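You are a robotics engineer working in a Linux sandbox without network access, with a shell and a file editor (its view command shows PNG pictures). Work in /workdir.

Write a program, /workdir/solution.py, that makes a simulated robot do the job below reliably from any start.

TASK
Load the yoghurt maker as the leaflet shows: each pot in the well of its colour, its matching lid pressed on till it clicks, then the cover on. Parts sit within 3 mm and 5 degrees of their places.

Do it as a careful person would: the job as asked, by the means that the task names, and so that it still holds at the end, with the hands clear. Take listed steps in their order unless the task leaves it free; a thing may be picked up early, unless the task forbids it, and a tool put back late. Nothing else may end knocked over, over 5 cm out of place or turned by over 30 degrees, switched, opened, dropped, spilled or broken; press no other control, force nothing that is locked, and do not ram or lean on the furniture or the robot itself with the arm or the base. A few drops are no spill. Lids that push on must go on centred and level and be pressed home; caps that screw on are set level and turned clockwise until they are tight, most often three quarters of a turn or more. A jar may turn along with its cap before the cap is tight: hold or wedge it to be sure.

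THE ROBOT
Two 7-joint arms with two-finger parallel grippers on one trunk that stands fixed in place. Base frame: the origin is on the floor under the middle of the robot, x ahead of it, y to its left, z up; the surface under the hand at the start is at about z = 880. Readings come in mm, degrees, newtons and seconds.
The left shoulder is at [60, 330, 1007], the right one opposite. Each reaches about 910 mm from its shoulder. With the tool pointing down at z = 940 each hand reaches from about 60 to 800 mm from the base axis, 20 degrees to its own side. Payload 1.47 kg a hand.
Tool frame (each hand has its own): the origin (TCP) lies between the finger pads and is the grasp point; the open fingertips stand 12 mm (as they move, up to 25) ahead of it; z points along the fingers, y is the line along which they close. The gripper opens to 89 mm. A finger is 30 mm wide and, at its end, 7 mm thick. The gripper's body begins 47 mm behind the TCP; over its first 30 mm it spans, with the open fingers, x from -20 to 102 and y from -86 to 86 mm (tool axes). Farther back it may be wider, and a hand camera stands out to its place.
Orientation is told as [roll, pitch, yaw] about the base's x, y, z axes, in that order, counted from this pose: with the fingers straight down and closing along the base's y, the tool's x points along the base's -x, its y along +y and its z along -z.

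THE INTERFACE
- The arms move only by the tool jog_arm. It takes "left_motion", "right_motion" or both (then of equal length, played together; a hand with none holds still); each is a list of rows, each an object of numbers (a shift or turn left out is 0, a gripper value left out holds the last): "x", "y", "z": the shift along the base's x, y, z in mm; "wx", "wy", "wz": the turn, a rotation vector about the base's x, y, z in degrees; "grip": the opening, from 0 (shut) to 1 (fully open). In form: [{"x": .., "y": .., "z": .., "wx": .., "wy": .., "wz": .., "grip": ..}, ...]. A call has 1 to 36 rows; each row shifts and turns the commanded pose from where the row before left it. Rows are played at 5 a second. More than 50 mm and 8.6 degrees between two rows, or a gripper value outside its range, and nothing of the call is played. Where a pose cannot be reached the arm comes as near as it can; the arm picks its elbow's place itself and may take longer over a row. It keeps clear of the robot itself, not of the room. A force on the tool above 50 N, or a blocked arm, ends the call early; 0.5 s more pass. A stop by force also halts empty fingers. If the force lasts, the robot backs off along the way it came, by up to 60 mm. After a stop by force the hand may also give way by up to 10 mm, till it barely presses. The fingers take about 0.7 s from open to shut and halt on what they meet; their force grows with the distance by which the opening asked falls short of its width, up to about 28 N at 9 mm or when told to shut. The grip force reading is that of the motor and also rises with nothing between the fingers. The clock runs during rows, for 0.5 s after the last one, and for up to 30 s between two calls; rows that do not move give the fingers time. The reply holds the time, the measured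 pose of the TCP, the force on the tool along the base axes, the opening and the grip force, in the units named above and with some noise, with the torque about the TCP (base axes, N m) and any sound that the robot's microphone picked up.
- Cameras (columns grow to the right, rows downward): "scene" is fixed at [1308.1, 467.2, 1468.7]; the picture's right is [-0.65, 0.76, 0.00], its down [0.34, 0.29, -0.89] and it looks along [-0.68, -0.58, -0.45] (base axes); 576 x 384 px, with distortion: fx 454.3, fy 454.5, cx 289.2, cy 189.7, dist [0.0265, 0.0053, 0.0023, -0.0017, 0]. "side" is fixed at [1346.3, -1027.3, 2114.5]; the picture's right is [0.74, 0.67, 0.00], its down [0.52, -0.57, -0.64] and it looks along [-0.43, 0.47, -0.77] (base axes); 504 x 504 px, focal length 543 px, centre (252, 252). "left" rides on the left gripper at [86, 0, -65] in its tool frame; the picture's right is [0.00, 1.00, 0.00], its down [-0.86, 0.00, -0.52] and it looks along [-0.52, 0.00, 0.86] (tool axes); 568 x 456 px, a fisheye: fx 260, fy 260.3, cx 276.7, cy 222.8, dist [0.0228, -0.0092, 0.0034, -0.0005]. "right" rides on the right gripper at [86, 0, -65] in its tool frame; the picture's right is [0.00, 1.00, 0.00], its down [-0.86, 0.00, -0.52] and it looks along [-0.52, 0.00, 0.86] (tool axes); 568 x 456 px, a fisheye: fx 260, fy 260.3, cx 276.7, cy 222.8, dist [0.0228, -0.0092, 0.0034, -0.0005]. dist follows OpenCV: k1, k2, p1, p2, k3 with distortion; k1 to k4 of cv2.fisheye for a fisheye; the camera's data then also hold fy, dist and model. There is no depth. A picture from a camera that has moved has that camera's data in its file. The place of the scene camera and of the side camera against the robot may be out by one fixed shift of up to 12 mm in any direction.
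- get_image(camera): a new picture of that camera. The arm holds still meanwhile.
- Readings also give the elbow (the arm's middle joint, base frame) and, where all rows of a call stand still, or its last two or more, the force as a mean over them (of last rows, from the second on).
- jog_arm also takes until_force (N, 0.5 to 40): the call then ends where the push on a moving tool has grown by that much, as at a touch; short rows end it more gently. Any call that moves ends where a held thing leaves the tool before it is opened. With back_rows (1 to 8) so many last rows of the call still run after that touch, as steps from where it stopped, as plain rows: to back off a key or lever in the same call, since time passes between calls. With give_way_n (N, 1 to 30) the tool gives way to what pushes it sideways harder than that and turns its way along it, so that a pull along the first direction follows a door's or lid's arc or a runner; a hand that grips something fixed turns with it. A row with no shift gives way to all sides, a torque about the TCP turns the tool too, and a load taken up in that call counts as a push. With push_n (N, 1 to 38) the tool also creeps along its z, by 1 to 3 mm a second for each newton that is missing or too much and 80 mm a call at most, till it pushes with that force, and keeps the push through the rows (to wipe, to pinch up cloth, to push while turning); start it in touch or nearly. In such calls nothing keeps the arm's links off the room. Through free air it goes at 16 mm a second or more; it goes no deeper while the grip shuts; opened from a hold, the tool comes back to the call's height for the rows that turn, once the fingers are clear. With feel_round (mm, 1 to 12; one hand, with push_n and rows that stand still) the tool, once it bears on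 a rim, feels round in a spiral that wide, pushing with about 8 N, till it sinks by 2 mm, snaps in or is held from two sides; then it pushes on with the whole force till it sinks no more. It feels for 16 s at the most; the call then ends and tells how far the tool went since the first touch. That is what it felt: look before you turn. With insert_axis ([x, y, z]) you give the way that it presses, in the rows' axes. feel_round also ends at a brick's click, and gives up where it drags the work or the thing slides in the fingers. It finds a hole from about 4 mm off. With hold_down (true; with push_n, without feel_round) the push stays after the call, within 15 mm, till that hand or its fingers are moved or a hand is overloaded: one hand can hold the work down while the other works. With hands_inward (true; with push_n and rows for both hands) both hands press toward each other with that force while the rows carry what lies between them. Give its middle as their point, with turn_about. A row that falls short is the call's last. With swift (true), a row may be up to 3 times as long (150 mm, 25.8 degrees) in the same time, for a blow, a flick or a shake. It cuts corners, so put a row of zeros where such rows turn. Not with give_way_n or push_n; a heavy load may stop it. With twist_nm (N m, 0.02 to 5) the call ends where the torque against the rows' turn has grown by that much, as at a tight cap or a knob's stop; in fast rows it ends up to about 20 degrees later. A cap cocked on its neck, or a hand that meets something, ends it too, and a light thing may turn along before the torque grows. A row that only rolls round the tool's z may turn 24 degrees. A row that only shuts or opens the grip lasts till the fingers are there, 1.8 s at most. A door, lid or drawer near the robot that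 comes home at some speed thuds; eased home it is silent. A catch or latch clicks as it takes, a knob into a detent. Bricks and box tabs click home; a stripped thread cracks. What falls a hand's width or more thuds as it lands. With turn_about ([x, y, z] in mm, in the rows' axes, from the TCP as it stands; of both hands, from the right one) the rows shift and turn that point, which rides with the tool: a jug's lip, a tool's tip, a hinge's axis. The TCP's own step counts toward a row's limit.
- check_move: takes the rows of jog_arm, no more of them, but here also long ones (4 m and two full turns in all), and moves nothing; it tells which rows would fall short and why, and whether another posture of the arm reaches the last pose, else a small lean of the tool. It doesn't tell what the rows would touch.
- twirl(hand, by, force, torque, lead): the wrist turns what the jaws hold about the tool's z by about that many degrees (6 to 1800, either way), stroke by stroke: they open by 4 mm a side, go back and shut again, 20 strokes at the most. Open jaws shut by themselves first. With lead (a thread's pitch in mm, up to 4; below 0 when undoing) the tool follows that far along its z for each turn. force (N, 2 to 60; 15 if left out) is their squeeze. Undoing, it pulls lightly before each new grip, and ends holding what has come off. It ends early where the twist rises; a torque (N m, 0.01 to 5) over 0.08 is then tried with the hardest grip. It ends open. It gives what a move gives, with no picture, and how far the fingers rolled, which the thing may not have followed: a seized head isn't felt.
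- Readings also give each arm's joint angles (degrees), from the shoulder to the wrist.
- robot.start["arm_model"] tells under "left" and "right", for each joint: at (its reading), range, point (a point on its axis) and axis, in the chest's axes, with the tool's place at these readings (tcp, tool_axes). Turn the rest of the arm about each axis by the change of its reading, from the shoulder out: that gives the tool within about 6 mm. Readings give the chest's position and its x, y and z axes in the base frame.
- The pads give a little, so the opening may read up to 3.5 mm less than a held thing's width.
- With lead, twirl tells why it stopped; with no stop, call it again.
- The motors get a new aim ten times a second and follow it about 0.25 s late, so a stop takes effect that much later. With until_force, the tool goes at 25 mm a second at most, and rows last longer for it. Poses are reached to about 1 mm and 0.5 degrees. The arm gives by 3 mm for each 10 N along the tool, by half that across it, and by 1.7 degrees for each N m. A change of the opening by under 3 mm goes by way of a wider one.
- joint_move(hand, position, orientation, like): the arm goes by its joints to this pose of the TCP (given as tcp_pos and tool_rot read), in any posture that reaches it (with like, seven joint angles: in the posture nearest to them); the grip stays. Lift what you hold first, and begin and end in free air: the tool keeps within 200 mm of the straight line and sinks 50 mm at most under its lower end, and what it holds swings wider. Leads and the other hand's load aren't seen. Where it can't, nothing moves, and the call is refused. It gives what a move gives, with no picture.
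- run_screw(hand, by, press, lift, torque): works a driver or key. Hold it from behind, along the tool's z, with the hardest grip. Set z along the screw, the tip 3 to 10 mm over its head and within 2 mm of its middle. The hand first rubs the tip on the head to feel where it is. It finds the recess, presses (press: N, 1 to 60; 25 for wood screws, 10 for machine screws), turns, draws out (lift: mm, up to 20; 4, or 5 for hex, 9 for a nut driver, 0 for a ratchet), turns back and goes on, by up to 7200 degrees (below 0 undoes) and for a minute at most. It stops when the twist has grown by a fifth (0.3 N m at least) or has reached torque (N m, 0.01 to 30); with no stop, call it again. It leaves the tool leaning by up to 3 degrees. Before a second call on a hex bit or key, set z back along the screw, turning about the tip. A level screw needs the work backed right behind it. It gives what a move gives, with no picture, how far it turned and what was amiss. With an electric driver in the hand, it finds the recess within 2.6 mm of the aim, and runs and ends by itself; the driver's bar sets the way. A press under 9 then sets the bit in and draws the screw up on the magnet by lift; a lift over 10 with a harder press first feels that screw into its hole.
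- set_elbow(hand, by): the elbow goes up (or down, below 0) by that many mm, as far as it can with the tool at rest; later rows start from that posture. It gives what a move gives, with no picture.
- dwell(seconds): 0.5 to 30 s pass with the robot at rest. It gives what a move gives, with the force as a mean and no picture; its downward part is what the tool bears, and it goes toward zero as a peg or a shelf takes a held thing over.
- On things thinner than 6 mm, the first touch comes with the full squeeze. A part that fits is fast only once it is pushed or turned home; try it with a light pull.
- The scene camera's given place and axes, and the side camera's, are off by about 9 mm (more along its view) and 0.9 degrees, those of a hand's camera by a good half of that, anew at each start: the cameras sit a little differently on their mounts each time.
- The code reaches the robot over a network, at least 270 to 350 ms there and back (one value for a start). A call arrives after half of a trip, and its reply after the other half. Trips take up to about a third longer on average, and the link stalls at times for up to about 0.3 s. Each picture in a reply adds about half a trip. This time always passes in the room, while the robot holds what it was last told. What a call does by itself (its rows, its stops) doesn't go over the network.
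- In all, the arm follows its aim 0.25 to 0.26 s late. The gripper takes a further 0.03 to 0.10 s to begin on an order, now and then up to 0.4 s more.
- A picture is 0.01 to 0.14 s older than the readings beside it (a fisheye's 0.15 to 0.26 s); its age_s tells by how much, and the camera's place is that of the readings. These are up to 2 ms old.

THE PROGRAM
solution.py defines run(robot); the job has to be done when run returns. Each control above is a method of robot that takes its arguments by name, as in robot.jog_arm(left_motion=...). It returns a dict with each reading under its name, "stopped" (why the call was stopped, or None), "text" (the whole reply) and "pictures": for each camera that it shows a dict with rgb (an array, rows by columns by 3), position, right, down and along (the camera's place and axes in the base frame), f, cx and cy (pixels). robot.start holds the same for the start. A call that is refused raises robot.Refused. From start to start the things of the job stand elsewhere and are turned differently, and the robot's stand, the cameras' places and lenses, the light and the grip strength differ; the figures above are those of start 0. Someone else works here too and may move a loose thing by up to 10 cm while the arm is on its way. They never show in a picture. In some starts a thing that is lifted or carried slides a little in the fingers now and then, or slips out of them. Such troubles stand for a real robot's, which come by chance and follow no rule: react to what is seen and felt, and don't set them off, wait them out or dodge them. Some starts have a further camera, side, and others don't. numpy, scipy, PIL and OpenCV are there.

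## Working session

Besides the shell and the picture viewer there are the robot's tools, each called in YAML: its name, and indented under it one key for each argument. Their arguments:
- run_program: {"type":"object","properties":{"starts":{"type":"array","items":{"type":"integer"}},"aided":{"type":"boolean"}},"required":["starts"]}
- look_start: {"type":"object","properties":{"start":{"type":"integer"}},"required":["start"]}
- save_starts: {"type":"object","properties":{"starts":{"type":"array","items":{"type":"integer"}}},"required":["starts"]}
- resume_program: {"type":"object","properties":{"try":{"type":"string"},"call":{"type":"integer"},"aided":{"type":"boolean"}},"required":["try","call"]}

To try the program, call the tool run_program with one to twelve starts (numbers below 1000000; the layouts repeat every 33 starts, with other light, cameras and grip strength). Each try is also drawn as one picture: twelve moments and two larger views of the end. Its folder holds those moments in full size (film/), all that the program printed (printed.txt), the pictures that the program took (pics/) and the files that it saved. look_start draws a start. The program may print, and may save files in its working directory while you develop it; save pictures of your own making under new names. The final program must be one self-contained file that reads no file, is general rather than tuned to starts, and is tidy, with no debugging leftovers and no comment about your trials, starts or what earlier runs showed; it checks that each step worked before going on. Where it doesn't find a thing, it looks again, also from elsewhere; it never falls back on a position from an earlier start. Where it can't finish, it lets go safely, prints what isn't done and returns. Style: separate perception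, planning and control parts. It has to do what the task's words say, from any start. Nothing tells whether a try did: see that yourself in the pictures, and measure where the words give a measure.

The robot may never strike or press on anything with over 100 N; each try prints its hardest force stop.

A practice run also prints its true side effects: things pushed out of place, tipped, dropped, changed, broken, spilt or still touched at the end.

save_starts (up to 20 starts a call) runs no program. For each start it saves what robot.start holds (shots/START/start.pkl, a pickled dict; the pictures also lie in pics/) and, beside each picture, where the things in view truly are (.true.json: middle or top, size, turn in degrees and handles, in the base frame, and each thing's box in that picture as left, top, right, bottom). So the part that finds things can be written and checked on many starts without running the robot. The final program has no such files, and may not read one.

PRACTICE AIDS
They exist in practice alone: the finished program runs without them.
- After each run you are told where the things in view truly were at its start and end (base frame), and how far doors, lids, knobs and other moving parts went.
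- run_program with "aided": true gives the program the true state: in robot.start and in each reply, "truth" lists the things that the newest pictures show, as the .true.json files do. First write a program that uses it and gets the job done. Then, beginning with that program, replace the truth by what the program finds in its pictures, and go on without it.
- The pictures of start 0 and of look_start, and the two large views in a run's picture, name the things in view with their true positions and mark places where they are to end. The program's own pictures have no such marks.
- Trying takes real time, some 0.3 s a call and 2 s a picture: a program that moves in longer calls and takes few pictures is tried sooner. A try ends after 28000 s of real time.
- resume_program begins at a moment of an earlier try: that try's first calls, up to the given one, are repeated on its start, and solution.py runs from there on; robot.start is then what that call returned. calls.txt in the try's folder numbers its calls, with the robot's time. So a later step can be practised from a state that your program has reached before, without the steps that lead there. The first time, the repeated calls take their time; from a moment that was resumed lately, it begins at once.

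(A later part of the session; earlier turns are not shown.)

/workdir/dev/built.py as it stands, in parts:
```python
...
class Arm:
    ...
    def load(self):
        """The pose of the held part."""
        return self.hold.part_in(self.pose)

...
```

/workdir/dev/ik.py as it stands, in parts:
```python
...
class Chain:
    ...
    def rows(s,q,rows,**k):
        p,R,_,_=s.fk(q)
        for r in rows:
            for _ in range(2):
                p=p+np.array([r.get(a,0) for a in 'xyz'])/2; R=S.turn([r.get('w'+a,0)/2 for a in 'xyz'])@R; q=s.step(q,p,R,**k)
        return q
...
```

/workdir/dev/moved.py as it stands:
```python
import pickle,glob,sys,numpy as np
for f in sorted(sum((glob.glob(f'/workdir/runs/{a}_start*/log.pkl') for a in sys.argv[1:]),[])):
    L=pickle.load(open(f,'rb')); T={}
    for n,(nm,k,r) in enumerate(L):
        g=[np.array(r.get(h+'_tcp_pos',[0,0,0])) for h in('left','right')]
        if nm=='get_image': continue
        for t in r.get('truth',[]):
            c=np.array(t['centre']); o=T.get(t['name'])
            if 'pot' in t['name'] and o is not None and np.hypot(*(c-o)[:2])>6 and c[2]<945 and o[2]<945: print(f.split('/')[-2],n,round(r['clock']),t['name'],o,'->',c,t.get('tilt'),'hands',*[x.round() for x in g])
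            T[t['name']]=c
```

run_program:
  starts: [49,50,51,53,54,55,56,57]
  aided: true

```text
start 49: the program ran to its end; ended at 687 s after 323 calls; force stops 0; side effects: none; picture: runs/013_start49/film.png
truly, at the start (base frame, mm): yoghurt maker middle [612.0, -230.0, 905.0], turned -89.0 degrees; plain yoghurt pot middle [697.0, 39.0, 925.0], turned -92.0 degrees; strawberry yoghurt pot middle [380.0, 163.0, 916.0], turned -25.0 degrees; lemon yoghurt pot middle [697.0, 211.0, 925.0], turned -110.0 degrees; pistachio yoghurt pot middle [600.0, 132.0, 925.0], turned 107.0 degrees; blueberry yoghurt pot middle [697.0, -47.0, 925.0], turned -83.0 degrees; chocolate yoghurt pot middle [352.0, 26.0, 916.0], turned -59.0 degrees; yoghurt maker cover middle [525.0, -480.0, 927.0], turned -178.0 degrees; white pot lid middle [523.0, 211.0, 897.0], turned 90.0 degrees; red pot lid middle [426.0, -100.0, 888.0], turned -133.0 degrees; yellow pot lid middle [610.0, -47.0, 897.0], turned 90.0 degrees; green pot lid middle [610.0, 237.0, 897.0], turned -93.0 degrees; blue pot lid middle [610.0, 39.0, 897.0], turned 90.0 degrees; brown pot lid middle [523.0, 39.0, 897.0], turned 90.0 degrees; yoghurt pot board middle [610.0, 82.0, 884.0], turned -90.0 degrees; lever middle [662.0, 370.0, 1069.0], turned to 0.1 degrees (shut 0.0, open 85.0)
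truly, at the end (base frame, mm): yoghurt maker middle [612.0, -230.0, 905.0], turned -89.0 degrees; plain yoghurt pot middle [617.0, -301.0, 940.0], turned 17.0 degrees; strawberry yoghurt pot middle [677.0, -265.0, 940.0], turned -88.0 degrees; lemon yoghurt pot middle [677.0, -192.0, 940.0], turned 167.0 degrees; pistachio yoghurt pot middle [615.0, -157.0, 940.0], turned -139.0 degrees; blueberry yoghurt pot middle [552.0, -194.0, 940.0], turned 175.0 degrees; chocolate yoghurt pot middle [554.0, -266.0, 940.0], turned -118.0 degrees; yoghurt maker cover middle [615.0, -230.0, 971.0], turned -149.0 degrees; white pot lid middle [617.0, -301.0, 973.0], turned 70.0 degrees; red pot lid middle [677.0, -265.0, 973.0], turned 129.0 degrees; yellow pot lid middle [677.0, -192.0, 973.0], turned 77.0 degrees; green pot lid middle [615.0, -157.0, 973.0], turned 152.0 degrees; blue pot lid middle [552.0, -194.0, 973.0], turned -26.0 degrees; brown pot lid middle [554.0, -266.0, 973.0], turned 44.0 degrees; walnut middle [508.0, 502.0, 903.0], turned -54.0 degrees; nut bowl middle [520.0, 510.0, 901.0], turned 90.0 degrees
truly, parts that move: lever turns from 0 (shut) to 85 (open) degrees: 0.1 at the start, 0.1 to 0.1 on the way, 0.1 at the end; switch turns from -7 (shut) to 7 (open) degrees: -7 at the start, -7 to -7 on the way, -7 at the end; sandwich press switch turns from -7 (shut) to 7 (open) degrees: -7 at the start, -7 to -7 on the way, -7 at the end; second upper bench drawer from the left slides from 0 (shut) to 405 (open) mm: 0 at the start, 0 to 0 on the way, 0 at the end; third upper bench drawer from the left slides from 0 (shut) to 405 (open) mm: 0 at the start, 0 to 0 on the way, 0 at the end; reamer turns from 0 (shut) to 90 (open) degrees: 0 at the start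, 0 to 0 on the way, 0 at the end
blue lid: it is not where it was; looking again
The yoghurt maker is loaded and covered.
real 1582 cpu 136 MB 251

start 50: the program ran to its end; ended at 684 s after 309 calls; force stops 0; side effects: none; picture: runs/013_start50/film.png
truly, at the start (base frame, mm): yoghurt maker middle [605.0, -230.0, 905.0], turned -90.0 degrees; plain yoghurt pot middle [428.0, -219.0, 916.0], turned 69.0 degrees; strawberry yoghurt pot middle [610.0, 125.0, 925.0], turned -65.0 degrees; lemon yoghurt pot middle [610.0, 219.0, 925.0], turned -132.0 degrees; pistachio yoghurt pot middle [504.0, 224.0, 925.0], turned 100.0 degrees; blueberry yoghurt pot middle [697.0, -47.0, 925.0], turned -83.0 degrees; chocolate yoghurt pot middle [697.0, 125.0, 925.0], turned -101.0 degrees; yoghurt maker cover middle [473.0, -482.0, 927.0], turned -87.0 degrees; white pot lid middle [501.0, 34.0, 897.0], turned 94.0 degrees; red pot lid middle [523.0, -47.0, 897.0], turned 90.0 degrees; yellow pot lid middle [602.0, -66.0, 897.0], turned 94.0 degrees; green pot lid middle [523.0, 125.0, 897.0], turned 90.0 degrees; blue pot lid middle [610.0, 39.0, 897.0], turned 90.0 degrees; brown pot lid middle [360.0, 26.0, 888.0], turned -118.0 degrees; lever middle [662.0, 370.0, 1069.0], turned to 0.1 degrees (shut 0.0, open 85.0); yoghurt pot board middle [610.0, 82.0, 884.0], turned -90.0 degrees
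truly, at the end (base frame, mm): yoghurt maker middle [605.0, -230.0, 905.0], turned -90.0 degrees; plain yoghurt pot middle [609.0, -302.0, 940.0], turned -16.0 degrees; strawberry yoghurt pot middle [671.0, -265.0, 940.0], turned -143.0 degrees; lemon yoghurt pot middle [671.0, -194.0, 940.0], turned 120.0 degrees; pistachio yoghurt pot middle [609.0, -157.0, 940.0], turned -15.0 degrees; blueberry yoghurt pot middle [546.0, -193.0, 940.0], turned -94.0 degrees; chocolate yoghurt pot middle [546.0, -266.0, 940.0], turned -173.0 degrees; yoghurt maker cover middle [607.0, -230.0, 971.0], turned -53.0 degrees; white pot lid middle [609.0, -302.0, 973.0], turned -72.0 degrees; red pot lid middle [671.0, -265.0, 973.0], turned 7.0 degrees; yellow pot lid middle [671.0, -194.0, 973.0], turned 101.0 degrees; green pot lid middle [609.0, -157.0, 973.0], turned 71.0 degrees; blue pot lid middle [546.0, -193.0, 973.0], turned -12.0 degrees; brown pot lid middle [546.0, -266.0, 973.0], turned -178.0 degrees; nut bowl middle [520.0, 510.0, 901.0], turned 90.0 degrees; lever middle [662.0, 370.0, 1069.0], turned to 0.1 degrees (shut 0.0, open 85.0)
truly, parts that move: lever turns from 0 (shut) to 85 (open) degrees: 0.1 at the start, 0.1 to 0.1 on the way, 0.1 at the end; switch turns from -7 (shut) to 7 (open) degrees: -7 at the start, -7 to -7 on the way, -7 at the end; second upper bench drawer from the left slides from 0 (shut) to 405 (open) mm: 0 at the start, 0 to 0 on the way, 0 at the end; sandwich press switch turns from -7 (shut) to 7 (open) degrees: -7 at the start, -7 to -7 on the way, -7 at the end; reamer turns from 0 (shut) to 90 (open) degrees: 0 at the start, 0 to 0 on the way, 0 at the end; third upper bench drawer from the left slides from 0 (shut) to 405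 (open) mm: 0 at the start, 0 to 0 on the way, 0 at the end
The yoghurt maker is loaded and covered.
real 1608 cpu 120 MB 251

start 51: the program ran to its end; ended at 665 s after 303 calls; force stops 0; side effects: none; picture: runs/013_start51/film.png
truly, at the start (base frame, mm): yoghurt maker middle [605.0, -230.0, 905.0], turned -90.0 degrees; plain yoghurt pot middle [697.0, 39.0, 925.0], turned -92.0 degrees; strawberry yoghurt pot middle [656.0, 212.0, 925.0], turned -130.0 degrees; lemon yoghurt pot middle [367.0, 141.0, 916.0], turned 23.0 degrees; pistachio yoghurt pot middle [395.0, 240.0, 916.0], turned -44.0 degrees; blueberry yoghurt pot middle [697.0, -47.0, 925.0], turned -83.0 degrees; chocolate yoghurt pot middle [697.0, 116.0, 925.0], turned 96.0 degrees; yoghurt maker cover middle [606.0, -497.0, 927.0], turned -90.0 degrees; white pot lid middle [523.0, 211.0, 897.0], turned 90.0 degrees; red pot lid middle [481.0, -69.0, 895.0], turned 10.0 degrees; yellow pot lid middle [573.0, -50.0, 897.0], turned 2.0 degrees; green pot lid middle [523.0, 125.0, 897.0], turned 90.0 degrees; blue pot lid middle [611.0, 91.0, 897.0], turned -158.0 degrees; brown pot lid middle [379.0, 32.0, 888.0], turned 108.0 degrees; yoghurt pot board middle [610.0, 82.0, 884.0], turned -90.0 degrees; lever middle [662.0, 370.0, 1069.0], turned to 0.1 degrees (shut 0.0, open 85.0)
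truly, at the end (base frame, mm): yoghurt maker middle [605.0, -230.0, 905.0], turned -90.0 degrees; plain yoghurt pot middle [609.0, -302.0, 940.0], turned 15.0 degrees; strawberry yoghurt pot middle [671.0, -266.0, 940.0], turned 115.0 degrees; lemon yoghurt pot middle [670.0, -194.0, 940.0], turned -21.0 degrees; pistachio yoghurt pot middle [608.0, -159.0, 940.0], turned -102.0 degrees; blueberry yoghurt pot middle [546.0, -194.0, 940.0], turned 169.0 degrees; chocolate yoghurt pot middle [545.0, -266.0, 940.0], turned 8.0 degrees; yoghurt maker cover middle [607.0, -230.0, 971.0], turned -63.0 degrees; white pot lid middle [609.0, -302.0, 973.0], turned 65.0 degrees; red pot lid middle [671.0, -266.0, 973.0], turned -112.0 degrees; yellow pot lid middle [670.0, -194.0, 973.0], turned -36.0 degrees; green pot lid middle [608.0, -159.0, 973.0], turned 75.0 degrees; blue pot lid middle [546.0, -194.0, 973.0], turned 94.0 degrees; brown pot lid middle [545.0, -266.0, 973.0], turned 49.0 degrees; walnut middle [507.0, 502.0, 903.0], turned -54.0 degrees; nut bowl middle [520.0, 510.0, 901.0], turned 90.0 degrees
truly, parts that move: lever turns from 0 (shut) to 85 (open) degrees: 0.1 at the start, 0.1 to 0.1 on the way, 0.1 at the end; switch turns from -7 (shut) to 7 (open) degrees: -7 at the start, -7 to -7 on the way, -7 at the end; second upper bench drawer from the left slides from 0 (shut) to 405 (open) mm: 0 at the start, 0 to 0 on the way, 0 at the end; sandwich press switch turns from -7 (shut) to 7 (open) degrees: -7 at the start, -7 to -7 on the way, -7 at the end; reamer turns from 0 (shut) to 90 (open) degrees: 0 at the start, 0 to 0 on the way, 0 at the end; third upper bench drawer from the left slides from 0 (shut) to 405 (open) mm: 0 at the start, 0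 to 0 on the way, 0 at the end
The yoghurt maker is loaded and covered.
real 1512 cpu 123 MB 250

start 53: the program ran to its end; ended at 912 s after 412 calls; force stops 0; side effects: none; picture: runs/013_start53/film.png
truly, at the start (base frame, mm): yoghurt maker middle [612.0, -146.0, 905.0], turned 92.0 degrees; plain yoghurt pot middle [422.0, 119.0, 916.0], turned -2.0 degrees; strawberry yoghurt pot middle [358.0, 218.0, 916.0], turned -99.0 degrees; lemon yoghurt pot middle [697.0, 108.0, 925.0], turned 93.0 degrees; pistachio yoghurt pot middle [610.0, 311.0, 925.0], turned -74.0 degrees; blueberry yoghurt pot middle [602.0, 63.0, 925.0], turned -171.0 degrees; chocolate yoghurt pot middle [654.0, 219.0, 925.0], turned -77.0 degrees; yoghurt maker cover middle [576.0, -390.0, 927.0], turned 175.0 degrees; white pot lid middle [527.0, 324.0, 897.0], turned 8.0 degrees; red pot lid middle [523.0, 53.0, 897.0], turned 90.0 degrees; yellow pot lid middle [435.0, -92.0, 888.0], turned -144.0 degrees; green pot lid middle [562.0, 225.0, 897.0], turned 166.0 degrees; blue pot lid middle [610.0, 139.0, 897.0], turned 90.0 degrees; brown pot lid middle [523.0, 139.0, 897.0], turned 90.0 degrees; yoghurt pot board middle [610.0, 182.0, 884.0], turned -90.0 degrees
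truly, at the end (base frame, mm): yoghurt maker middle [612.0, -146.0, 905.0], turned 92.0 degrees; plain yoghurt pot middle [606.0, -74.0, 940.0], turned -27.0 degrees; strawberry yoghurt pot middle [546.0, -112.0, 940.0], turned -130.0 degrees; lemon yoghurt pot middle [548.0, -184.0, 940.0], turned 10.0 degrees; pistachio yoghurt pot middle [612.0, -219.0, 940.0], turned 49.0 degrees; blueberry yoghurt pot middle [673.0, -179.0, 940.0], turned 146.0 degrees; chocolate yoghurt pot middle [670.0, -108.0, 940.0], turned -144.0 degrees; yoghurt maker cover middle [610.0, -145.0, 971.0], turned -160.0 degrees; white pot lid middle [606.0, -74.0, 973.0], turned -74.0 degrees; red pot lid middle [546.0, -112.0, 973.0], turned -18.0 degrees; yellow pot lid middle [548.0, -184.0, 973.0], turned 176.0 degrees; green pot lid middle [612.0, -219.0, 973.0], turned -10.0 degrees; blue pot lid middle [673.0, -179.0, 973.0], turned 82.0 degrees; brown pot lid middle [670.0, -108.0, 973.0], turned 40.0 degrees; lever middle [662.0, 470.0, 1069.0], turned to 0.1 degrees (shut 0.0, open 85.0); walnut middle [508.0, 602.0, 903.0], turned -54.0 degrees
truly, parts that move: lever turns from 0 (shut) to 85 (open) degrees: 0.1 at the start, 0.1 to 0.1 on the way, 0.1 at the end; switch turns from -7 (shut) to 7 (open) degrees: -7 at the start, -7 to -7 on the way, -7 at the end; reamer turns from 0 (shut) to 90 (open) degrees: 0 at the start, 0 to 0 on the way, 0 at the end; sandwich press switch turns from -7 (shut) to 7 (open) degrees: -7 at the start, -7 to -7 on the way, -7 at the end; second upper bench drawer from the left slides from 0 (shut) to 405 (open) mm: 0 at the start, 0 to 0 on the way, 0 at the end; third upper bench drawer from the left slides from 0 (shut) to 405 (open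) mm: 0 at the start, 0 to 0 on the way, 0 at the end
white pot: it slipped out of the fingers; looking again
brown pot: it slipped out of the fingers; looking again
brown pot: it slipped out of the fingers; looking again
green lid: there is no room for the hand; looking again
The yoghurt maker is loaded and covered.
real 1998 cpu 183 MB 251

start 54: the program ran to its end; ended at 924 s after 427 calls; force stops 0; side effects: none; picture: runs/013_start54/film.png
truly, at the start (base frame, mm): yoghurt maker middle [598.0, -171.0, 905.0], turned -90.0 degrees; plain yoghurt pot middle [697.0, 89.0, 925.0], turned -92.0 degrees; strawberry yoghurt pot middle [610.0, 138.0, 925.0], turned 100.0 degrees; lemon yoghurt pot middle [697.0, 261.0, 925.0], turned -110.0 degrees; pistachio yoghurt pot middle [597.0, 289.0, 925.0], turned -177.0 degrees; blueberry yoghurt pot middle [697.0, 3.0, 925.0], turned -83.0 degrees; chocolate yoghurt pot middle [697.0, 175.0, 925.0], turned -101.0 degrees; yoghurt maker cover middle [587.0, -422.0, 927.0], turned -89.0 degrees; white pot lid middle [523.0, 261.0, 897.0], turned 90.0 degrees; red pot lid middle [412.0, -96.0, 888.0], turned 103.0 degrees; yellow pot lid middle [531.0, 3.0, 897.0], turned -154.0 degrees; green pot lid middle [379.0, 192.0, 888.0], turned 103.0 degrees; blue pot lid middle [409.0, 58.0, 888.0], turned 86.0 degrees; brown pot lid middle [432.0, 288.0, 888.0], turned -140.0 degrees; yoghurt pot board middle [610.0, 132.0, 884.0], turned -90.0 degrees; lever middle [662.0, 420.0, 1069.0], turned to 0.1 degrees (shut 0.0, open 85.0)
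truly, at the end (base frame, mm): yoghurt maker middle [598.0, -171.0, 905.0], turned -90.0 degrees; plain yoghurt pot middle [601.0, -243.0, 940.0], turned 6.0 degrees; strawberry yoghurt pot middle [663.0, -205.0, 940.0], turned 8.0 degrees; lemon yoghurt pot middle [663.0, -134.0, 940.0], turned 160.0 degrees; pistachio yoghurt pot middle [601.0, -98.0, 940.0], turned 107.0 degrees; blueberry yoghurt pot middle [537.0, -135.0, 940.0], turned -120.0 degrees; chocolate yoghurt pot middle [538.0, -207.0, 940.0], turned 165.0 degrees; yoghurt maker cover middle [602.0, -170.0, 971.0], turned -63.0 degrees; white pot lid middle [601.0, -243.0, 973.0], turned -151.0 degrees; red pot lid middle [663.0, -205.0, 973.0], turned -22.0 degrees; yellow pot lid middle [663.0, -134.0, 973.0], turned 163.0 degrees; green pot lid middle [601.0, -98.0, 973.0], turned 73.0 degrees; blue pot lid middle [537.0, -135.0, 973.0], turned -30.0 degrees; brown pot lid middle [538.0, -207.0, 973.0], turned -46.0 degrees; lever middle [662.0, 420.0, 1069.0], turned to 0.1 degrees (shut 0.0, open 85.0); walnut middle [508.0, 552.0, 903.0], turned -54.0 degrees
truly, parts that move: lever turns from 0 (shut) to 85 (open) degrees: 0.1 at the start, 0.1 to 0.1 on the way, 0.1 at the end; switch turns from -7 (shut) to 7 (open) degrees: -7 at the start, -7 to -7 on the way, -7 at the end; sandwich press switch turns from -7 (shut) to 7 (open) degrees: -7 at the start, -7 to -7 on the way, -7 at the end; second upper bench drawer from the left slides from 0 (shut) to 405 (open) mm: 0 at the start, 0 to 0 on the way, 0 at the end; reamer turns from 0 (shut) to 90 (open) degrees: 0 at the start, 0 to 0 on the way, 0 at the end; third upper bench drawer from the left slides from 0 (shut) to 405 (open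) mm: 0 at the start, 0 to 0 on the way, 0 at the end
brown pot: it is not where it was; looking again
white lid: there is no room for the hand; looking again
The yoghurt maker is loaded and covered.
real 2036 cpu 199 MB 264

start 55: the program ran to its end; ended at 935 s after 430 calls; force stops 0; side effects: none; picture: runs/013_start55/film.png
truly, at the start (base frame, mm): yoghurt maker middle [611.0, -284.0, 905.0], turned -90.0 degrees; plain yoghurt pot middle [697.0, -11.0, 925.0], turned -92.0 degrees; strawberry yoghurt pot middle [610.0, 75.0, 925.0], turned -65.0 degrees; lemon yoghurt pot middle [697.0, 161.0, 925.0], turned -110.0 degrees; pistachio yoghurt pot middle [595.0, 192.0, 925.0], turned 158.0 degrees; blueberry yoghurt pot middle [537.0, -44.0, 925.0], turned 91.0 degrees; chocolate yoghurt pot middle [697.0, 75.0, 925.0], turned -101.0 degrees; yoghurt maker cover middle [581.0, -538.0, 927.0], turned -90.0 degrees; white pot lid middle [468.0, 198.0, 893.0], turned -4.0 degrees; red pot lid middle [456.0, -9.0, 893.0], turned -79.0 degrees; yellow pot lid middle [610.0, -97.0, 897.0], turned 90.0 degrees; green pot lid middle [340.0, 58.0, 888.0], turned 102.0 degrees; blue pot lid middle [610.0, -11.0, 897.0], turned 90.0 degrees; brown pot lid middle [421.0, -212.0, 888.0], turned 19.0 degrees; lever middle [662.0, 320.0, 1069.0], turned to 0.1 degrees (shut 0.0, open 85.0); yoghurt pot board middle [610.0, 32.0, 884.0], turned -90.0 degrees
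truly, at the end (base frame, mm): yoghurt maker middle [611.0, -284.0, 905.0], turned -90.0 degrees; plain yoghurt pot middle [615.0, -356.0, 940.0], turned -72.0 degrees; strawberry yoghurt pot middle [678.0, -319.0, 940.0], turned -128.0 degrees; lemon yoghurt pot middle [676.0, -247.0, 940.0], turned 169.0 degrees; pistachio yoghurt pot middle [615.0, -211.0, 940.0], turned 27.0 degrees; blueberry yoghurt pot middle [553.0, -247.0, 940.0], turned -4.0 degrees; chocolate yoghurt pot middle [552.0, -320.0, 940.0], turned 177.0 degrees; yoghurt maker cover middle [614.0, -283.0, 971.0], turned -63.0 degrees; white pot lid middle [615.0, -356.0, 973.0], turned -123.0 degrees; red pot lid middle [678.0, -319.0, 973.0], turned 149.0 degrees; yellow pot lid middle [676.0, -247.0, 973.0], turned 77.0 degrees; green pot lid middle [615.0, -211.0, 973.0], turned 74.0 degrees; blue pot lid middle [553.0, -247.0, 973.0], turned -8.0 degrees; brown pot lid middle [552.0, -320.0, 973.0], turned -13.0 degrees; walnut middle [507.0, 452.0, 903.0], turned -54.0 degrees; nut bowl middle [520.0, 460.0, 901.0], turned 90.0 degrees
truly, parts that move: lever turns from 0 (shut) to 85 (open) degrees: 0.1 at the start, 0.1 to 0.1 on the way, 0.1 at the end; switch turns from -7 (shut) to 7 (open) degrees: -7 at the start, -7 to -7 on the way, -7 at the end; vent key slides from 0 (shut) to 2 (open) mm: -0 at the start, -0 to -0 on the way, -0 at the end; second upper bench drawer from the left slides from 0 (shut) to 405 (open) mm: 0 at the start, 0 to 0 on the way, 0 at the end; sandwich press switch turns from -7 (shut) to 7 (open) degrees: -7 at the start, -7 to -7 on the way, -7 at the end; reamer turns from 0 (shut) to 90 (open) degrees: 0 at the start, 0 to 0 on the way, 0 at the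 end; third upper bench drawer from the left slides from 0 (shut) to 405 (open) mm: 0 at the start, 0 to 0 on the way, 0 at the end
yellow pot: it slipped out of the fingers; looking again
brown pot: it slipped out of the fingers; looking again
brown pot: it is not where it was; looking again
red lid: it slipped out of the fingers; looking again
The yoghurt maker is loaded and covered.
real 2045 cpu 190 MB 250

start 56: the program ran to its end; ended at 651 s after 297 calls; force stops 0; side effects: none; picture: runs/013_start56/film.png
truly, at the start (base frame, mm): yoghurt maker middle [595.0, -135.0, 905.0], turned -92.0 degrees; plain yoghurt pot middle [695.0, 138.0, 925.0], turned -90.0 degrees; strawberry yoghurt pot middle [605.0, 221.0, 925.0], turned -63.0 degrees; lemon yoghurt pot middle [690.0, 310.0, 925.0], turned -108.0 degrees; pistachio yoghurt pot middle [568.0, 319.0, 925.0], turned -66.0 degrees; blueberry yoghurt pot middle [697.0, 52.0, 925.0], turned -81.0 degrees; chocolate yoghurt pot middle [692.0, 224.0, 925.0], turned -99.0 degrees; yoghurt maker cover middle [605.0, -385.0, 927.0], turned -97.0 degrees; white pot lid middle [371.0, 104.0, 888.0], turned -66.0 degrees; red pot lid middle [389.0, 272.0, 888.0], turned -25.0 degrees; yellow pot lid middle [616.0, 99.0, 897.0], turned 163.0 degrees; green pot lid middle [518.0, 219.0, 897.0], turned 92.0 degrees; blue pot lid middle [473.0, 50.0, 896.0], turned 82.0 degrees; brown pot lid middle [521.0, 133.0, 897.0], turned 92.0 degrees; yoghurt pot board middle [607.0, 178.0, 884.0], turned -88.0 degrees; lever middle [662.0, 470.0, 1069.0], turned to 0.1 degrees (shut 0.0, open 85.0)
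truly, at the end (base frame, mm): yoghurt maker middle [595.0, -135.0, 905.0], turned -92.0 degrees; plain yoghurt pot middle [595.0, -206.0, 940.0], turned 109.0 degrees; strawberry yoghurt pot middle [660.0, -172.0, 940.0], turned -157.0 degrees; lemon yoghurt pot middle [661.0, -100.0, 940.0], turned 174.0 degrees; pistachio yoghurt pot middle [600.0, -63.0, 940.0], turned -148.0 degrees; blueberry yoghurt pot middle [537.0, -98.0, 940.0], turned -88.0 degrees; chocolate yoghurt pot middle [535.0, -169.0, 940.0], turned -106.0 degrees; yoghurt maker cover middle [598.0, -136.0, 971.0], turned -68.0 degrees; white pot lid middle [595.0, -206.0, 973.0], turned -93.0 degrees; red pot lid middle [660.0, -172.0, 973.0], turned -177.0 degrees; yellow pot lid middle [661.0, -100.0, 973.0], turned 117.0 degrees; green pot lid middle [600.0, -63.0, 973.0], turned 58.0 degrees; blue pot lid middle [537.0, -98.0, 973.0], turned 128.0 degrees; brown pot lid middle [535.0, -169.0, 973.0], turned 35.0 degrees; lever middle [662.0, 470.0, 1069.0], turned to 0.1 degrees (shut 0.0, open 85.0); walnut middle [507.0, 602.0, 903.0], turned -54.0 degrees
truly, parts that move: lever turns from 0 (shut) to 85 (open) degrees: 0.1 at the start, 0.1 to 0.1 on the way, 0.1 at the end; switch turns from -7 (shut) to 7 (open) degrees: -7 at the start, -7 to -7 on the way, -7 at the end; second upper bench drawer from the left slides from 0 (shut) to 405 (open) mm: 0 at the start, 0 to 0 on the way, 0 at the end; sandwich press switch turns from -7 (shut) to 7 (open) degrees: -7 at the start, -7 to -7 on the way, -7 at the end; reamer turns from 0 (shut) to 90 (open) degrees: 0 at the start, 0 to 0 on the way, 0 at the end; third upper bench drawer from the left slides from 0 (shut) to 405 (open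) mm: 0 at the start, 0 to 0 on the way, 0 at the end
The yoghurt maker is loaded and covered.
real 1523 cpu 124 MB 251

start 57: the program ran to its end; ended at 693 s after 317 calls; force stops 0; side effects: none; picture: runs/013_start57/film.png
truly, at the start (base frame, mm): yoghurt maker middle [605.0, -180.0, 905.0], turned -90.0 degrees; plain yoghurt pot middle [366.0, 96.0, 916.0], turned 2.0 degrees; strawberry yoghurt pot middle [610.0, 175.0, 925.0], turned -65.0 degrees; lemon yoghurt pot middle [697.0, 261.0, 925.0], turned -110.0 degrees; pistachio yoghurt pot middle [425.0, 195.0, 916.0], turned -97.0 degrees; blueberry yoghurt pot middle [699.0, 92.0, 925.0], turned -67.0 degrees; chocolate yoghurt pot middle [697.0, 175.0, 925.0], turned -101.0 degrees; yoghurt maker cover middle [587.0, -423.0, 927.0], turned -85.0 degrees; white pot lid middle [562.0, 273.0, 897.0], turned 112.0 degrees; red pot lid middle [413.0, -7.0, 888.0], turned -164.0 degrees; yellow pot lid middle [695.0, -9.0, 897.0], turned 102.0 degrees; green pot lid middle [523.0, 175.0, 897.0], turned 90.0 degrees; blue pot lid middle [591.0, 85.0, 897.0], turned 162.0 degrees; brown pot lid middle [439.0, -135.0, 888.0], turned 173.0 degrees; lever middle [662.0, 420.0, 1069.0], turned to 0.1 degrees (shut 0.0, open 85.0); yoghurt pot board middle [610.0, 132.0, 884.0], turned -90.0 degrees
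truly, at the end (base frame, mm): yoghurt maker middle [605.0, -180.0, 905.0], turned -90.0 degrees; plain yoghurt pot middle [609.0, -252.0, 940.0], turned -123.0 degrees; strawberry yoghurt pot middle [671.0, -216.0, 940.0], turned -163.0 degrees; lemon yoghurt pot middle [670.0, -143.0, 940.0], turned 159.0 degrees; pistachio yoghurt pot middle [608.0, -107.0, 940.0], turned -131.0 degrees; blueberry yoghurt pot middle [546.0, -143.0, 940.0], turned -102.0 degrees; chocolate yoghurt pot middle [546.0, -216.0, 940.0], turned 159.0 degrees; yoghurt maker cover middle [609.0, -178.0, 971.0], turned -60.0 degrees; white pot lid middle [609.0, -252.0, 973.0], turned -169.0 degrees; red pot lid middle [671.0, -216.0, 973.0], turned 62.0 degrees; yellow pot lid middle [670.0, -143.0, 973.0], turned 53.0 degrees; green pot lid middle [608.0, -107.0, 973.0], turned 70.0 degrees; blue pot lid middle [546.0, -143.0, 973.0], turned 56.0 degrees; brown pot lid middle [546.0, -216.0, 973.0], turned 138.0 degrees; lever middle [662.0, 420.0, 1069.0], turned to 0.1 degrees (shut 0.0, open 85.0); walnut middle [507.0, 552.0, 903.0], turned -54.0 degrees
truly, parts that move: lever turns from 0 (shut) to 85 (open) degrees: 0.1 at the start, 0.1 to 0.1 on the way, 0.1 at the end; switch turns from -7 (shut) to 7 (open) degrees: -7 at the start, -7 to -7 on the way, -7 at the end; sandwich press switch turns from -7 (shut) to 7 (open) degrees: -7 at the start, -7 to -7 on the way, -7 at the end; second upper bench drawer from the left slides from 0 (shut) to 405 (open) mm: 0 at the start, 0 to 0 on the way, 0 at the end; third upper bench drawer from the left slides from 0 (shut) to 405 (open) mm: 0 at the start, 0 to 0 on the way, 0 at the end; reamer turns from 0 (shut) to 90 (open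) degrees: 0 at the start, 0 to 0 on the way, 0 at the end
The yoghurt maker is loaded and covered.
real 1580 cpu 125 MB 250
```

```bash
cd /workdir; ls runs | tail -9; grep -H "NONE\|maker False\|False off" runs/013_*/fits.txt | cut -c6-190; python3 dev/moved.py 013 | cut -c1-150
```

```text
012_start44
013_start49
013_start50
013_start51
013_start53
013_start54
013_start55
013_start56
013_start57
013_start49/fits.txt:252 sight blue lid NONE q 0.21 d [-2.6  4.5  0. ] tilt 0.0/0 err [-66.1 -20.    1.9] col 6.6
013_start54/fits.txt:202 sight brown pot NONE q 0.23 d [-1.2 -5.5 -0. ] tilt 0.0/0 err [-4.8 64.5  1.1] col 2.4
013_start55/fits.txt:189   seat blue pot False off [ 0.5  0.2 18.5] False
013_start55/fits.txt:244 sight brown pot NONE q 0.34 d [ 4.  -1.9 -0. ] tilt 0.0/0 err [-12.7  66.3   1.7] col 3.8
013_start49 225 501 green pot lid [610. 238. 933.] -> [298. -59. 931.] 0 hands [297. -59. 951.] [ 342. -420. 1168.]
013_start49 251 551 blue pot lid [610.  39. 897.] -> [673.  63. 897.] 0 hands [ 342.  422. 1171.] [610.  39. 950.]
013_start51 213 488 red pot lid [481. -70. 896.] -> [474. -72. 938.] 9 hands [ 338.  420. 1172.] [473. -72. 952.]
013_start53 48 131 plain yoghurt pot [422. 119. 916.] -> [420. 132. 916.] 0 hands [ 340.  421. 1173.] [ 422.  119. 1027.]
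013_start53 139 336 chocolate yoghurt pot [654. 219. 925.] -> [656. 226. 925.] 0 hands [ 653.  219. 1030.] [ 339. -422. 1170.]
013_start53 168 397 chocolate yoghurt pot [655. 227. 925.] -> [656. 217. 925.] 0 hands [ 654.  226. 1029.] [ 338. -423. 1171.]
013_start53 357 792 green pot lid [562. 226. 934.] -> [336. -13. 888.] 0 hands [339. -10. 951.] [ 339. -422. 1170.]
013_start54 201 470 chocolate yoghurt pot [300. -20. 916.] -> [304. -91. 916.] 0 hands [ 340.  422. 1171.] [300. -23. 985.]
013_start54 338 746 white pot lid [525. 261. 934.] -> [350. -70. 934.] 0 hands [351. -70. 952.] [ 342. -419. 1170.]
013_start55 243 567 chocolate yoghurt pot [ 310. -119.  916.] -> [ 327. -188.  916.] 0 hands [ 340.  422. 1171.] [ 310. -120.  986.]
013_start55 303 679 red pot lid [456.  -9. 894.] -> [422.  -6. 889.] 0 hands [ 342.  421. 1168.] [448. -10. 955.]
013_start55 350 778 white pot lid [469. 198. 894.] -> [458. 202. 939.] 11 hands [ 340.  421. 1171.] [454. 204. 957.]
013_start57 227 517 white pot lid [560. 274. 934.] -> [298. -61. 936.] 0 hands [297. -61. 955.] [ 341. -420. 1172.]
```

```bash
cd /workdir; grep -B1 -A9 "plan green lid" runs/013_start53/fits.txt | cut -c1-170 | head -40; echo; grep -B1 -A9 "plan white lid" runs/013_start54/fits.txt | cut -c1-170 | head -50
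```

```text
348 sight blue lid OK q 0.81 d [-0.7  0.2 -0. ] tilt 0.0/0 err [-0.8 -0.7  1.6] col 0.1
348 plan green lid left cost 1.8 pitch 0 spot
351 sight green lid OK q 0.98 d [ 1.4  0.9 -0.1] tilt 0.0/0 err [1.3 0.6 1.5] col 0.4
356  hand green lid OK q 1.00 d [0.5 0.9 0. ] tilt 0.2/0 err [1.7 0.7 0.9] 
358  hand green lid OK q 0.48 d [4.2 0.8 8.5] tilt 0.1/0 err [ 8.4  3.8 55.4] 
380   maker True q 0.81 [ 609.3 -145.8  881.5] 32.2
380 found 
     green lid: tilt 0.0/0 err [0.8 0.  1.6] 
     cover: tilt 0.0/0 err [0.3 0.  1.7]
380 plan green lid right cost 0.6 pitch 0 
382 sight green lid OK q 0.88 d [-0.2  0.3  0. ] tilt 0.0/0 err [0.6 0.3 1.6] col 0.1
387  hand green lid OK q 1.00 d [ 0.5  0.3 -0.2] tilt 0.4/0 err [0.6 0.4 1.3] 
389  hand green lid OK q 0.90 d [-0.1  0.1 -0.5] tilt 0.6/0 err [-0.4 -0.5  0.7] 
389   maker True q 0.82 [ 608.9 -146.1  881.5] 32.1
393   seat green lid True off [ 0.2 -0.3 -0.3] True
396 sight green lid OK q 0.88 d [-0.2 -0.4 -0. ] tilt 0.0/0 err [-0.7  0.5  1.6] col 0.0
396 plan cover right cost 0.2 pitch 0 
398 sight cover OK q 0.83 d [-0.1  0.2 -0.2] tilt 0.0/0 err [0.3 0.2 1.4] col 0.0
403  hand cover OK q 0.71 d [ 0.8 -0.1 -1.2] tilt 0.4/0 err [ 0.4 -0.1  1.3] 

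292 sight red lid OK q 0.87 d [ 0.2  0.8 -0.1] tilt 0.0/0 err [ 0.9 -1.3  1.1] col 0.3
292 plan white lid left cost 1.8 pitch 0 spot
296 sight white lid OK q 0.68 d [-0.3  0.8  0.1] tilt 0.0/0 err [-0.2  1.4  1.2] col 0.3
301  hand white lid OK q 0.95 d [ 0.  -0.1  2. ] tilt 0.3/0 err [0.4 0.5 2.1] 
303  hand white lid OK q 0.93 d [-0.  -0.   0.1] tilt 0.3/0 err [0.5 0.6 2. ] 
329   maker True q 0.82 [ 600.6 -170.9  881. ] 30.3
329 found 
     white lid: tilt 0.0/0 err [-0.1  0.1  1.1] 
     brown lid: tilt 0.0/0 err [0.  0.4 1.1] 
     blue lid: tilt 0.0/0 err [0.2 0.1 1.1] 
     green lid: tilt 0.0/0 err [0.1 0.1 1.1] 
     cover: tilt 0.0/0 err [-0.5  0.3  1.2]
329 plan white lid left cost 1.8 pitch 0 spot
332 sight white lid OK q 0.70 d [-0.4  1.4  0.1] tilt 0.0/0 err [-0.5  1.5  1.2] col 0.3
337  hand white lid OK q 0.85 d [ 0.1 -0.1  0.6] tilt 0.3/0 err [-0.2  0.5  2.2] 
339  hand white lid OK q 0.98 d [ 0.4 -0.2 -0.4] tilt 0.2/0 err [ 0.  -0.5  1.5] 
344 sight white lid OK q 0.58 d [0.8 0.4 0.1] tilt 0.0/0 err [ 0.8 -0.6  1.2] col 0.4
344 plan white lid right cost 0.6 pitch 0 
347 sight white lid OK q 0.83 d [-1.   0.3  0.1] tilt 0.0/0 err [-0.2 -0.3  1.3] col 0.2
352  hand white lid OK q 1.00 d [ 1.3  0.5 -0.6] tilt 0.6/0 err [-0.5 -0.4  1.2] 
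354  hand white lid OK q 1.00 d [0.2 0.1 0.1] tilt 0.6/0 err [ 0.8 -0.6  1.6] 
354   maker True q 0.85 [ 600.8 -171.2  881. ] 30.2
358   seat white lid True off [ 0.3  0.2 -0.2] True
361 sight white lid OK q 0.75 d [-0.3  0.   0. ] tilt 0.0/0 err [-0.2 -0.2  1.2] col 0.6
361 plan green lid right cost 0.3 pitch 0 
363 sight green lid OK q 0.92 d [0.3 0.3 0. ] tilt 0.0/0 err [0.4 0.4 1.2] col 0.8
368  hand green lid OK q 1.00 d [ 0.2  0.6 -0. ] tilt 0.7/0 err [ 0.1 -0.2  0.3] 
```

```bash
cd /workdir; python3 dev/show.py 013_start53 353 363 | cut -c1-260; echo; python3 dev/show.py 013_start54 298 309 | cut -c1-200; echo;  python3 dev/show.py 013_start55 300 303 | cut -c1-260; python3 - <<'E'
import pickle
L=pickle.load(open('/workdir/runs/013_start53/log.pkl','rb'))
print(L[357][1]); print(L[357][2]['text'][-900:]); print([t for t in L[357][2]['truth'] if 'green' in t['name']])
E
```

```text
353 784 l 5 d [  1.    0.5 -17. ] p [562.8 225.7 915.2] e [-0.2 -0.3 -0.1] [0.1, 0.1, 28.1] F [0.7, 0.0, 0.0] g 68.9 5.0
354 786 l 1 d [0 0 0] p [562.9 225.7 915.4] e [0.1 0.  0.2] [0.1, 0.1, 28.1] F [-0.7, -0.4, -0.5] g 57.4
355 788 l 4 d [ 0.2  0.3 36.1] p [562.8 227.1 952. ] e [-0.3  1.1  0.5] [0.0, -0.1, 28.1] F [-0.5, -0.9, -0.6] g 57.4
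356 pic left
357 792 l 13 d [-224.3 -236.1    0.2] p [338.7  -9.9 951.4] e [ 0.2 -0.9 -0.8] [0.1, -0.2, -10.6] F [-0.2, 0.3, 0.1] g 49.7
358 pic left
359 799 l 13 d [219.5 230.9  -3.1] p [340.4  -8.7 951.9] e [-217.8 -229.7    3.6] [0.2, -0.3, -10.5] F [1.0, 1.1, 0.4] g 0.0 stopped in row 1 (left hand): the held thing left the tool; the commanded pose is now the measured one
360 802 l 14 d [ -0.3 430.4 218.8] p [ 338.1  420.7 1169. ] e [-2.  -1.  -1.7] [-0.3, 0.0, 57.9] F [0.6, 0.9, 0.1] g 89.1
361 pic left
362 805 l 6 d [184.8 -25.4 -29.9] p [ 524.4  395.3 1139.9] e [1.5 0.  0.8] [-0.1, 0.0, 37.7] F [-0.3, -0.1, 0.1] g 89.1
363 pic left

298 665 l 5 d [ -0.1  -0.5 -17.2] p [522.6 262.6 914.3] e [-1.1  0.1 -0.7] [0.0, -0.1, 58.6] F [-0.4, -0.5, 0.3] g 68.8 5.0
299 666 l 1 d [0 0 0] p [522.6 262.6 914.4] e [0.  0.  0.1] [0.0, -0.1, 58.6] F [-0.6, -0.2, 0.7] g 56.8
300 668 l 4 d [ 1.1 -0.1 36.7] p [524.2 261.  951.1] e [ 0.5 -1.5 -0. ] [0.0, 0.3, 58.6] F [-1.1, 1.2, 0.7] g 56.8
301 pic left
302 670 l 4 d [ 0.4 -0.6 -2. ] p [524.1 261.  948.8] e [-0.5  0.6 -0.3] [0.0, 0.3, 58.6] F [0.6, -0.5, -0.8] g 56.8
303 pic left
304 675 l 20 d [  0.    0.  -54.8] p [525.2 261.3 914.4] e [ 1.1  0.3 20.4] [0.0, 0.3, 58.6] F [-0.5, 0.2, 1.3] g 56.8 4.0 TOUCH
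305 676 l 1 d [0 0 0] p [524.6 260.9 914.4] e [-0.6 -0.4  0. ] [0.2, 0.8, 58.6] F [-0.4, -0.3, -0.3] g 68.9
306 678 l 4 d [-1.1  0.6 34.7] p [523.8 262.2 949.1] e [0.3 0.7 0. ] [0.5, 0.5, 58.6] F [-0.8, 1.2, 0.5] g 68.9
307 681 l 12 d [-182.8  159.4  221.7] p [ 342.5  421.8 1172.5] e [1.5 0.2 1.7] [0.3, 0.1, 58.1] F [0.2, 0.3, 0.2] g 88.9
308 pic left
309 684 l 6 d [185.  -25.5 -29.9] p [ 526.6  396.5 1139.6] e [-0.9  0.2 -3. ] [0.3, 0.0, 38.2] F [-0.4, -0.1, 0.1] g 88.9

300 673 r 7 d [  4.5   0.5 -27.1] p [451.4  -9.  927.1] e [-0.7  0.2  0.9] [0.1, -8.4, -1.5] F [1.0, -0.1, -0.5] g 68.7 5.0
301 675 r 5 d [  3.1   0.  -16.4] p [454.7  -9.1 910. ] e [ 0.2 -0.1 -0.7] [0.5, -8.7, -1.0] F [-0.4, -0.2, 0.7] g 68.7 5.0
302 677 r 1 d [0 0 0] p [454.7  -9.1 910. ] e [0. 0. 0.] [0.8, -8.4, -0.8] F [0.4, 0.5, 0.0] g 56.7
303 679 r 4 d [-6.6 -0.2 43.9] p [448.2  -9.5 954.7] e [ 0.1 -0.2  0.8] [0.5, -8.2, -0.7] F [0.0, -0.6, 0.4] g 46.0
{'left_motion': [{'x': -18.694044466907712, 'y': -19.671400611708833, 'z': 0.2583587340292297, 'wx': 0.006052849556162068, 'wy': -0.0025606102004279863, 'wz': -3.2223954455582215}, {'x': -18.694044466907826, 'y': -19.671400611708833, 'z': -0.0033927648111102826, 'wx': 0.005899342828126983, 'wy': -0.0028968028823347283, 'wz': -3.2223954455582438}, {'x': -18.69404446690777, 'y': -19.671400611708805, 'z': -0.0033930836805211584, 'wx': 0.005727180802088695, 'wy': -0.003223835086583989, 'wz': -3.2223954455582637}, {'x': -18.69404446690777, 'y': -19.67140061170886, 'z': -0.0033934025054804806, 'wx': 0.005536907909082803, 'wy': -0.003540672665614863, 'wz': -3.2223954455582278}, {'x': -18.69404446690777, 'y': -19.67140061170882, 'z': -0.0033937212856471888, 'wx': 0.005329125915898728, 'wy': -0.00384631372031566, 'wz': -3.222395445558246}, {'x': -18.69404446690777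, 'y': -19.67140061170882, 'z': -0.0033940400212486566, 'wx': 0.005104491825615098, 'wy': -0.0041397917297257315, 'wz': -3.222395445558224}, {'x': -18.69404446690777, 'y': -19.671400611708833, 'z': -0.003394358712171197, 'wx': 0.0048637159824187134, 'wy': -0.004420178628333963, 'wz': -3.222395445558235}, {'x': -18.69404446690777, 'y': -19.671400611708833, 'z': -0.0033946773585284973, 'wx': 0.00460755982124531, 'wy': -0.004686587782859356, 'wz': -3.222395445558221}, {'x': -18.69404446690777, 'y': -19.671400611708833, 'z': -0.0033949959602068702, 'wx': 0.004336833320129757, 'wy': -0.004938176698776604, 'wz': -3.2223954455582295}, {'x': -18.69404446690777, 'y': -19.671400611708833, 'z': -0.003395314517206316, 'wx': 0.004052392637546183, 'wy': -0.005174149825125265, 'wz': -3.222395445558223}, {'x': -18.69404446690777, 'y': -19.671400611708833, 'z': -0.0033956330295268344, 'wx': 0.0037551372221202865, 'wy': -0.00539376093024002, 'wz': -3.222395445558195}, {'x': -18.69404446690777, 'y': -19.67140061170883, 'z': -0.003395951497054739, 'wx': 0.003446007069261266, 'wy': -0.005596315537654875, 'wz': -3.2223954455582016}, {'x': 0.0, 'y': 0.0, 'z': 0.0, 'wx': 0.0, 'wy': 0.0, 'wz': 0.0}]}
clock: 792.1
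left_tcp_pos: [338.7, -9.9, 951.4]
left_tool_rot: [0.1, -0.2, -10.6]
left_wrist_force: [-0.2, 0.3, 0.1]
left_ft_torque: [-0.02, -0.04, -0.01]
left_finger_gap: 49.7
left_gripper_force: 2.6
left_joint angles: [33.2, -4.9, 17.1, 124.9, 1.5, 59.8, -141.1]
left_elbow: [70.3, 303.4, 1302.0]
right_tcp_pos: [339.0, -422.3, 1170.2]
right_tool_rot: [0.0, -0.5, -58.2]
right_wrist_force: [-0.7, -0.3, -0.1]
right_ft_torque: [-0.02, -0.01, -0.05]
right_finger_gap: 88.7
right_gripper_force: 0.0
right_joint angles: [15.3, -34.9, -19.9, 111.8, -11.8, 100.9, -125.4]
right_elbow: [-59.6, -383.4, 1276.0]
left joints allow a turn about the tool's z of: [30.0, -320.0]
chest position: [0.0, 0.1, 1007.0]
chest axes: [[1.0, 0.0, 0.0], [0.0, 1.0, 0.0], [0.0, 0.0, 1.0]]
[{'name': 'green pot lid', 'centre': [336.0, -13.0, 888.0], 'size': [58.0, 58.0, 16.0], 'yaw': 166.0, 'tilt': 0, 'foot_top_z': [880.0, 897.0]}]
```

```bash
cd /workdir; python3 - <<'E'
import pickle,glob,numpy as np
for f in sorted(glob.glob('runs/01[23]*/log.pkl')):
    L=pickle.load(open(f,'rb')); hold={'left':False,'right':False}; F=[]
    for nm,k,r in L:
        if nm!='jog_arm': continue
        h='left' if 'left_motion' in k else 'right'; rows=k[h+'_motion']
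        if 'grip' in rows[0]: hold[h]=rows[0]['grip']==0
        if hold[h] and r[h+'_finger_gap']>20: F.append((r[h+'_gripper_force'],r[h+'_finger_gap']))
    F.sort(); print(f.split('/')[1],F[:3],F[-1], 'gaps',sorted(set(round(x[1]) for x in F)))
E
```

```text
012_start34 [(22.6, 56.3), (22.8, 55.3), (22.9, 56.8)] (24.6, 56.8) gaps [36, 55, 56, 57, 58]
012_start37 [(22.7, 54.7), (22.9, 56.6), (23.0, 54.7)] (25.6, 57.8) gaps [36, 54, 55, 56, 57, 58]
012_start38 [(27.0, 56.6), (27.1, 35.6), (27.1, 55.6)] (28.4, 57.5) gaps [36, 55, 56, 57, 58]
012_start40 [(27.0, 56.8), (27.1, 54.9), (27.1, 55.6)] (28.5, 35.0) gaps [35, 55, 56, 57, 58]
012_start41 [(26.6, 55.8), (27.0, 55.8), (27.1, 55.4)] (28.6, 54.8) gaps [36, 54, 55, 56, 57, 58]
012_start42 [(27.0, 55.5), (27.0, 57.0), (27.1, 57.0)] (28.5, 57.1) gaps [35, 55, 56, 57, 58]
012_start43 [(22.5, 55.0), (23.1, 55.0), (23.1, 55.3)] (24.6, 55.9) gaps [36, 55, 56, 57, 58]
012_start44 [(27.0, 55.8), (27.0, 55.8), (27.1, 55.8)] (28.5, 55.6) gaps [36, 55, 56, 57, 58]
013_start49 [(26.8, 54.9), (27.1, 55.7), (27.2, 35.4)] (28.4, 55.7) gaps [35, 55, 56, 57, 58]
013_start50 [(21.3, 54.9), (21.5, 54.9), (21.6, 55.4)] (23.6, 55.6) gaps [35, 36, 55, 56, 57, 58]
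013_start51 [(27.0, 56.7), (27.1, 54.8), (27.1, 57.4)] (28.9, 56.9) gaps [35, 55, 56, 57, 58]
013_start53 [(2.6, 49.7), (25.6, 57.0), (25.8, 57.0)] (28.6, 57.7) gaps [35, 50, 55, 56, 57, 58]
013_start54 [(26.8, 55.5), (27.0, 56.9), (27.2, 56.2)] (28.6, 57.0) gaps [35, 55, 56, 57, 58]
013_start55 [(0.0, 46.0), (18.1, 56.4), (18.2, 56.8)] (20.5, 56.5) gaps [36, 46, 55, 56, 57, 58]
013_start56 [(26.4, 55.3), (26.4, 55.3), (26.4, 55.3)] (28.5, 35.3) gaps [35, 55, 56, 57, 58]
013_start57 [(25.3, 35.5), (25.3, 55.7), (25.3, 55.7)] (26.4, 57.5) gaps [36, 55, 56, 57, 58]
```

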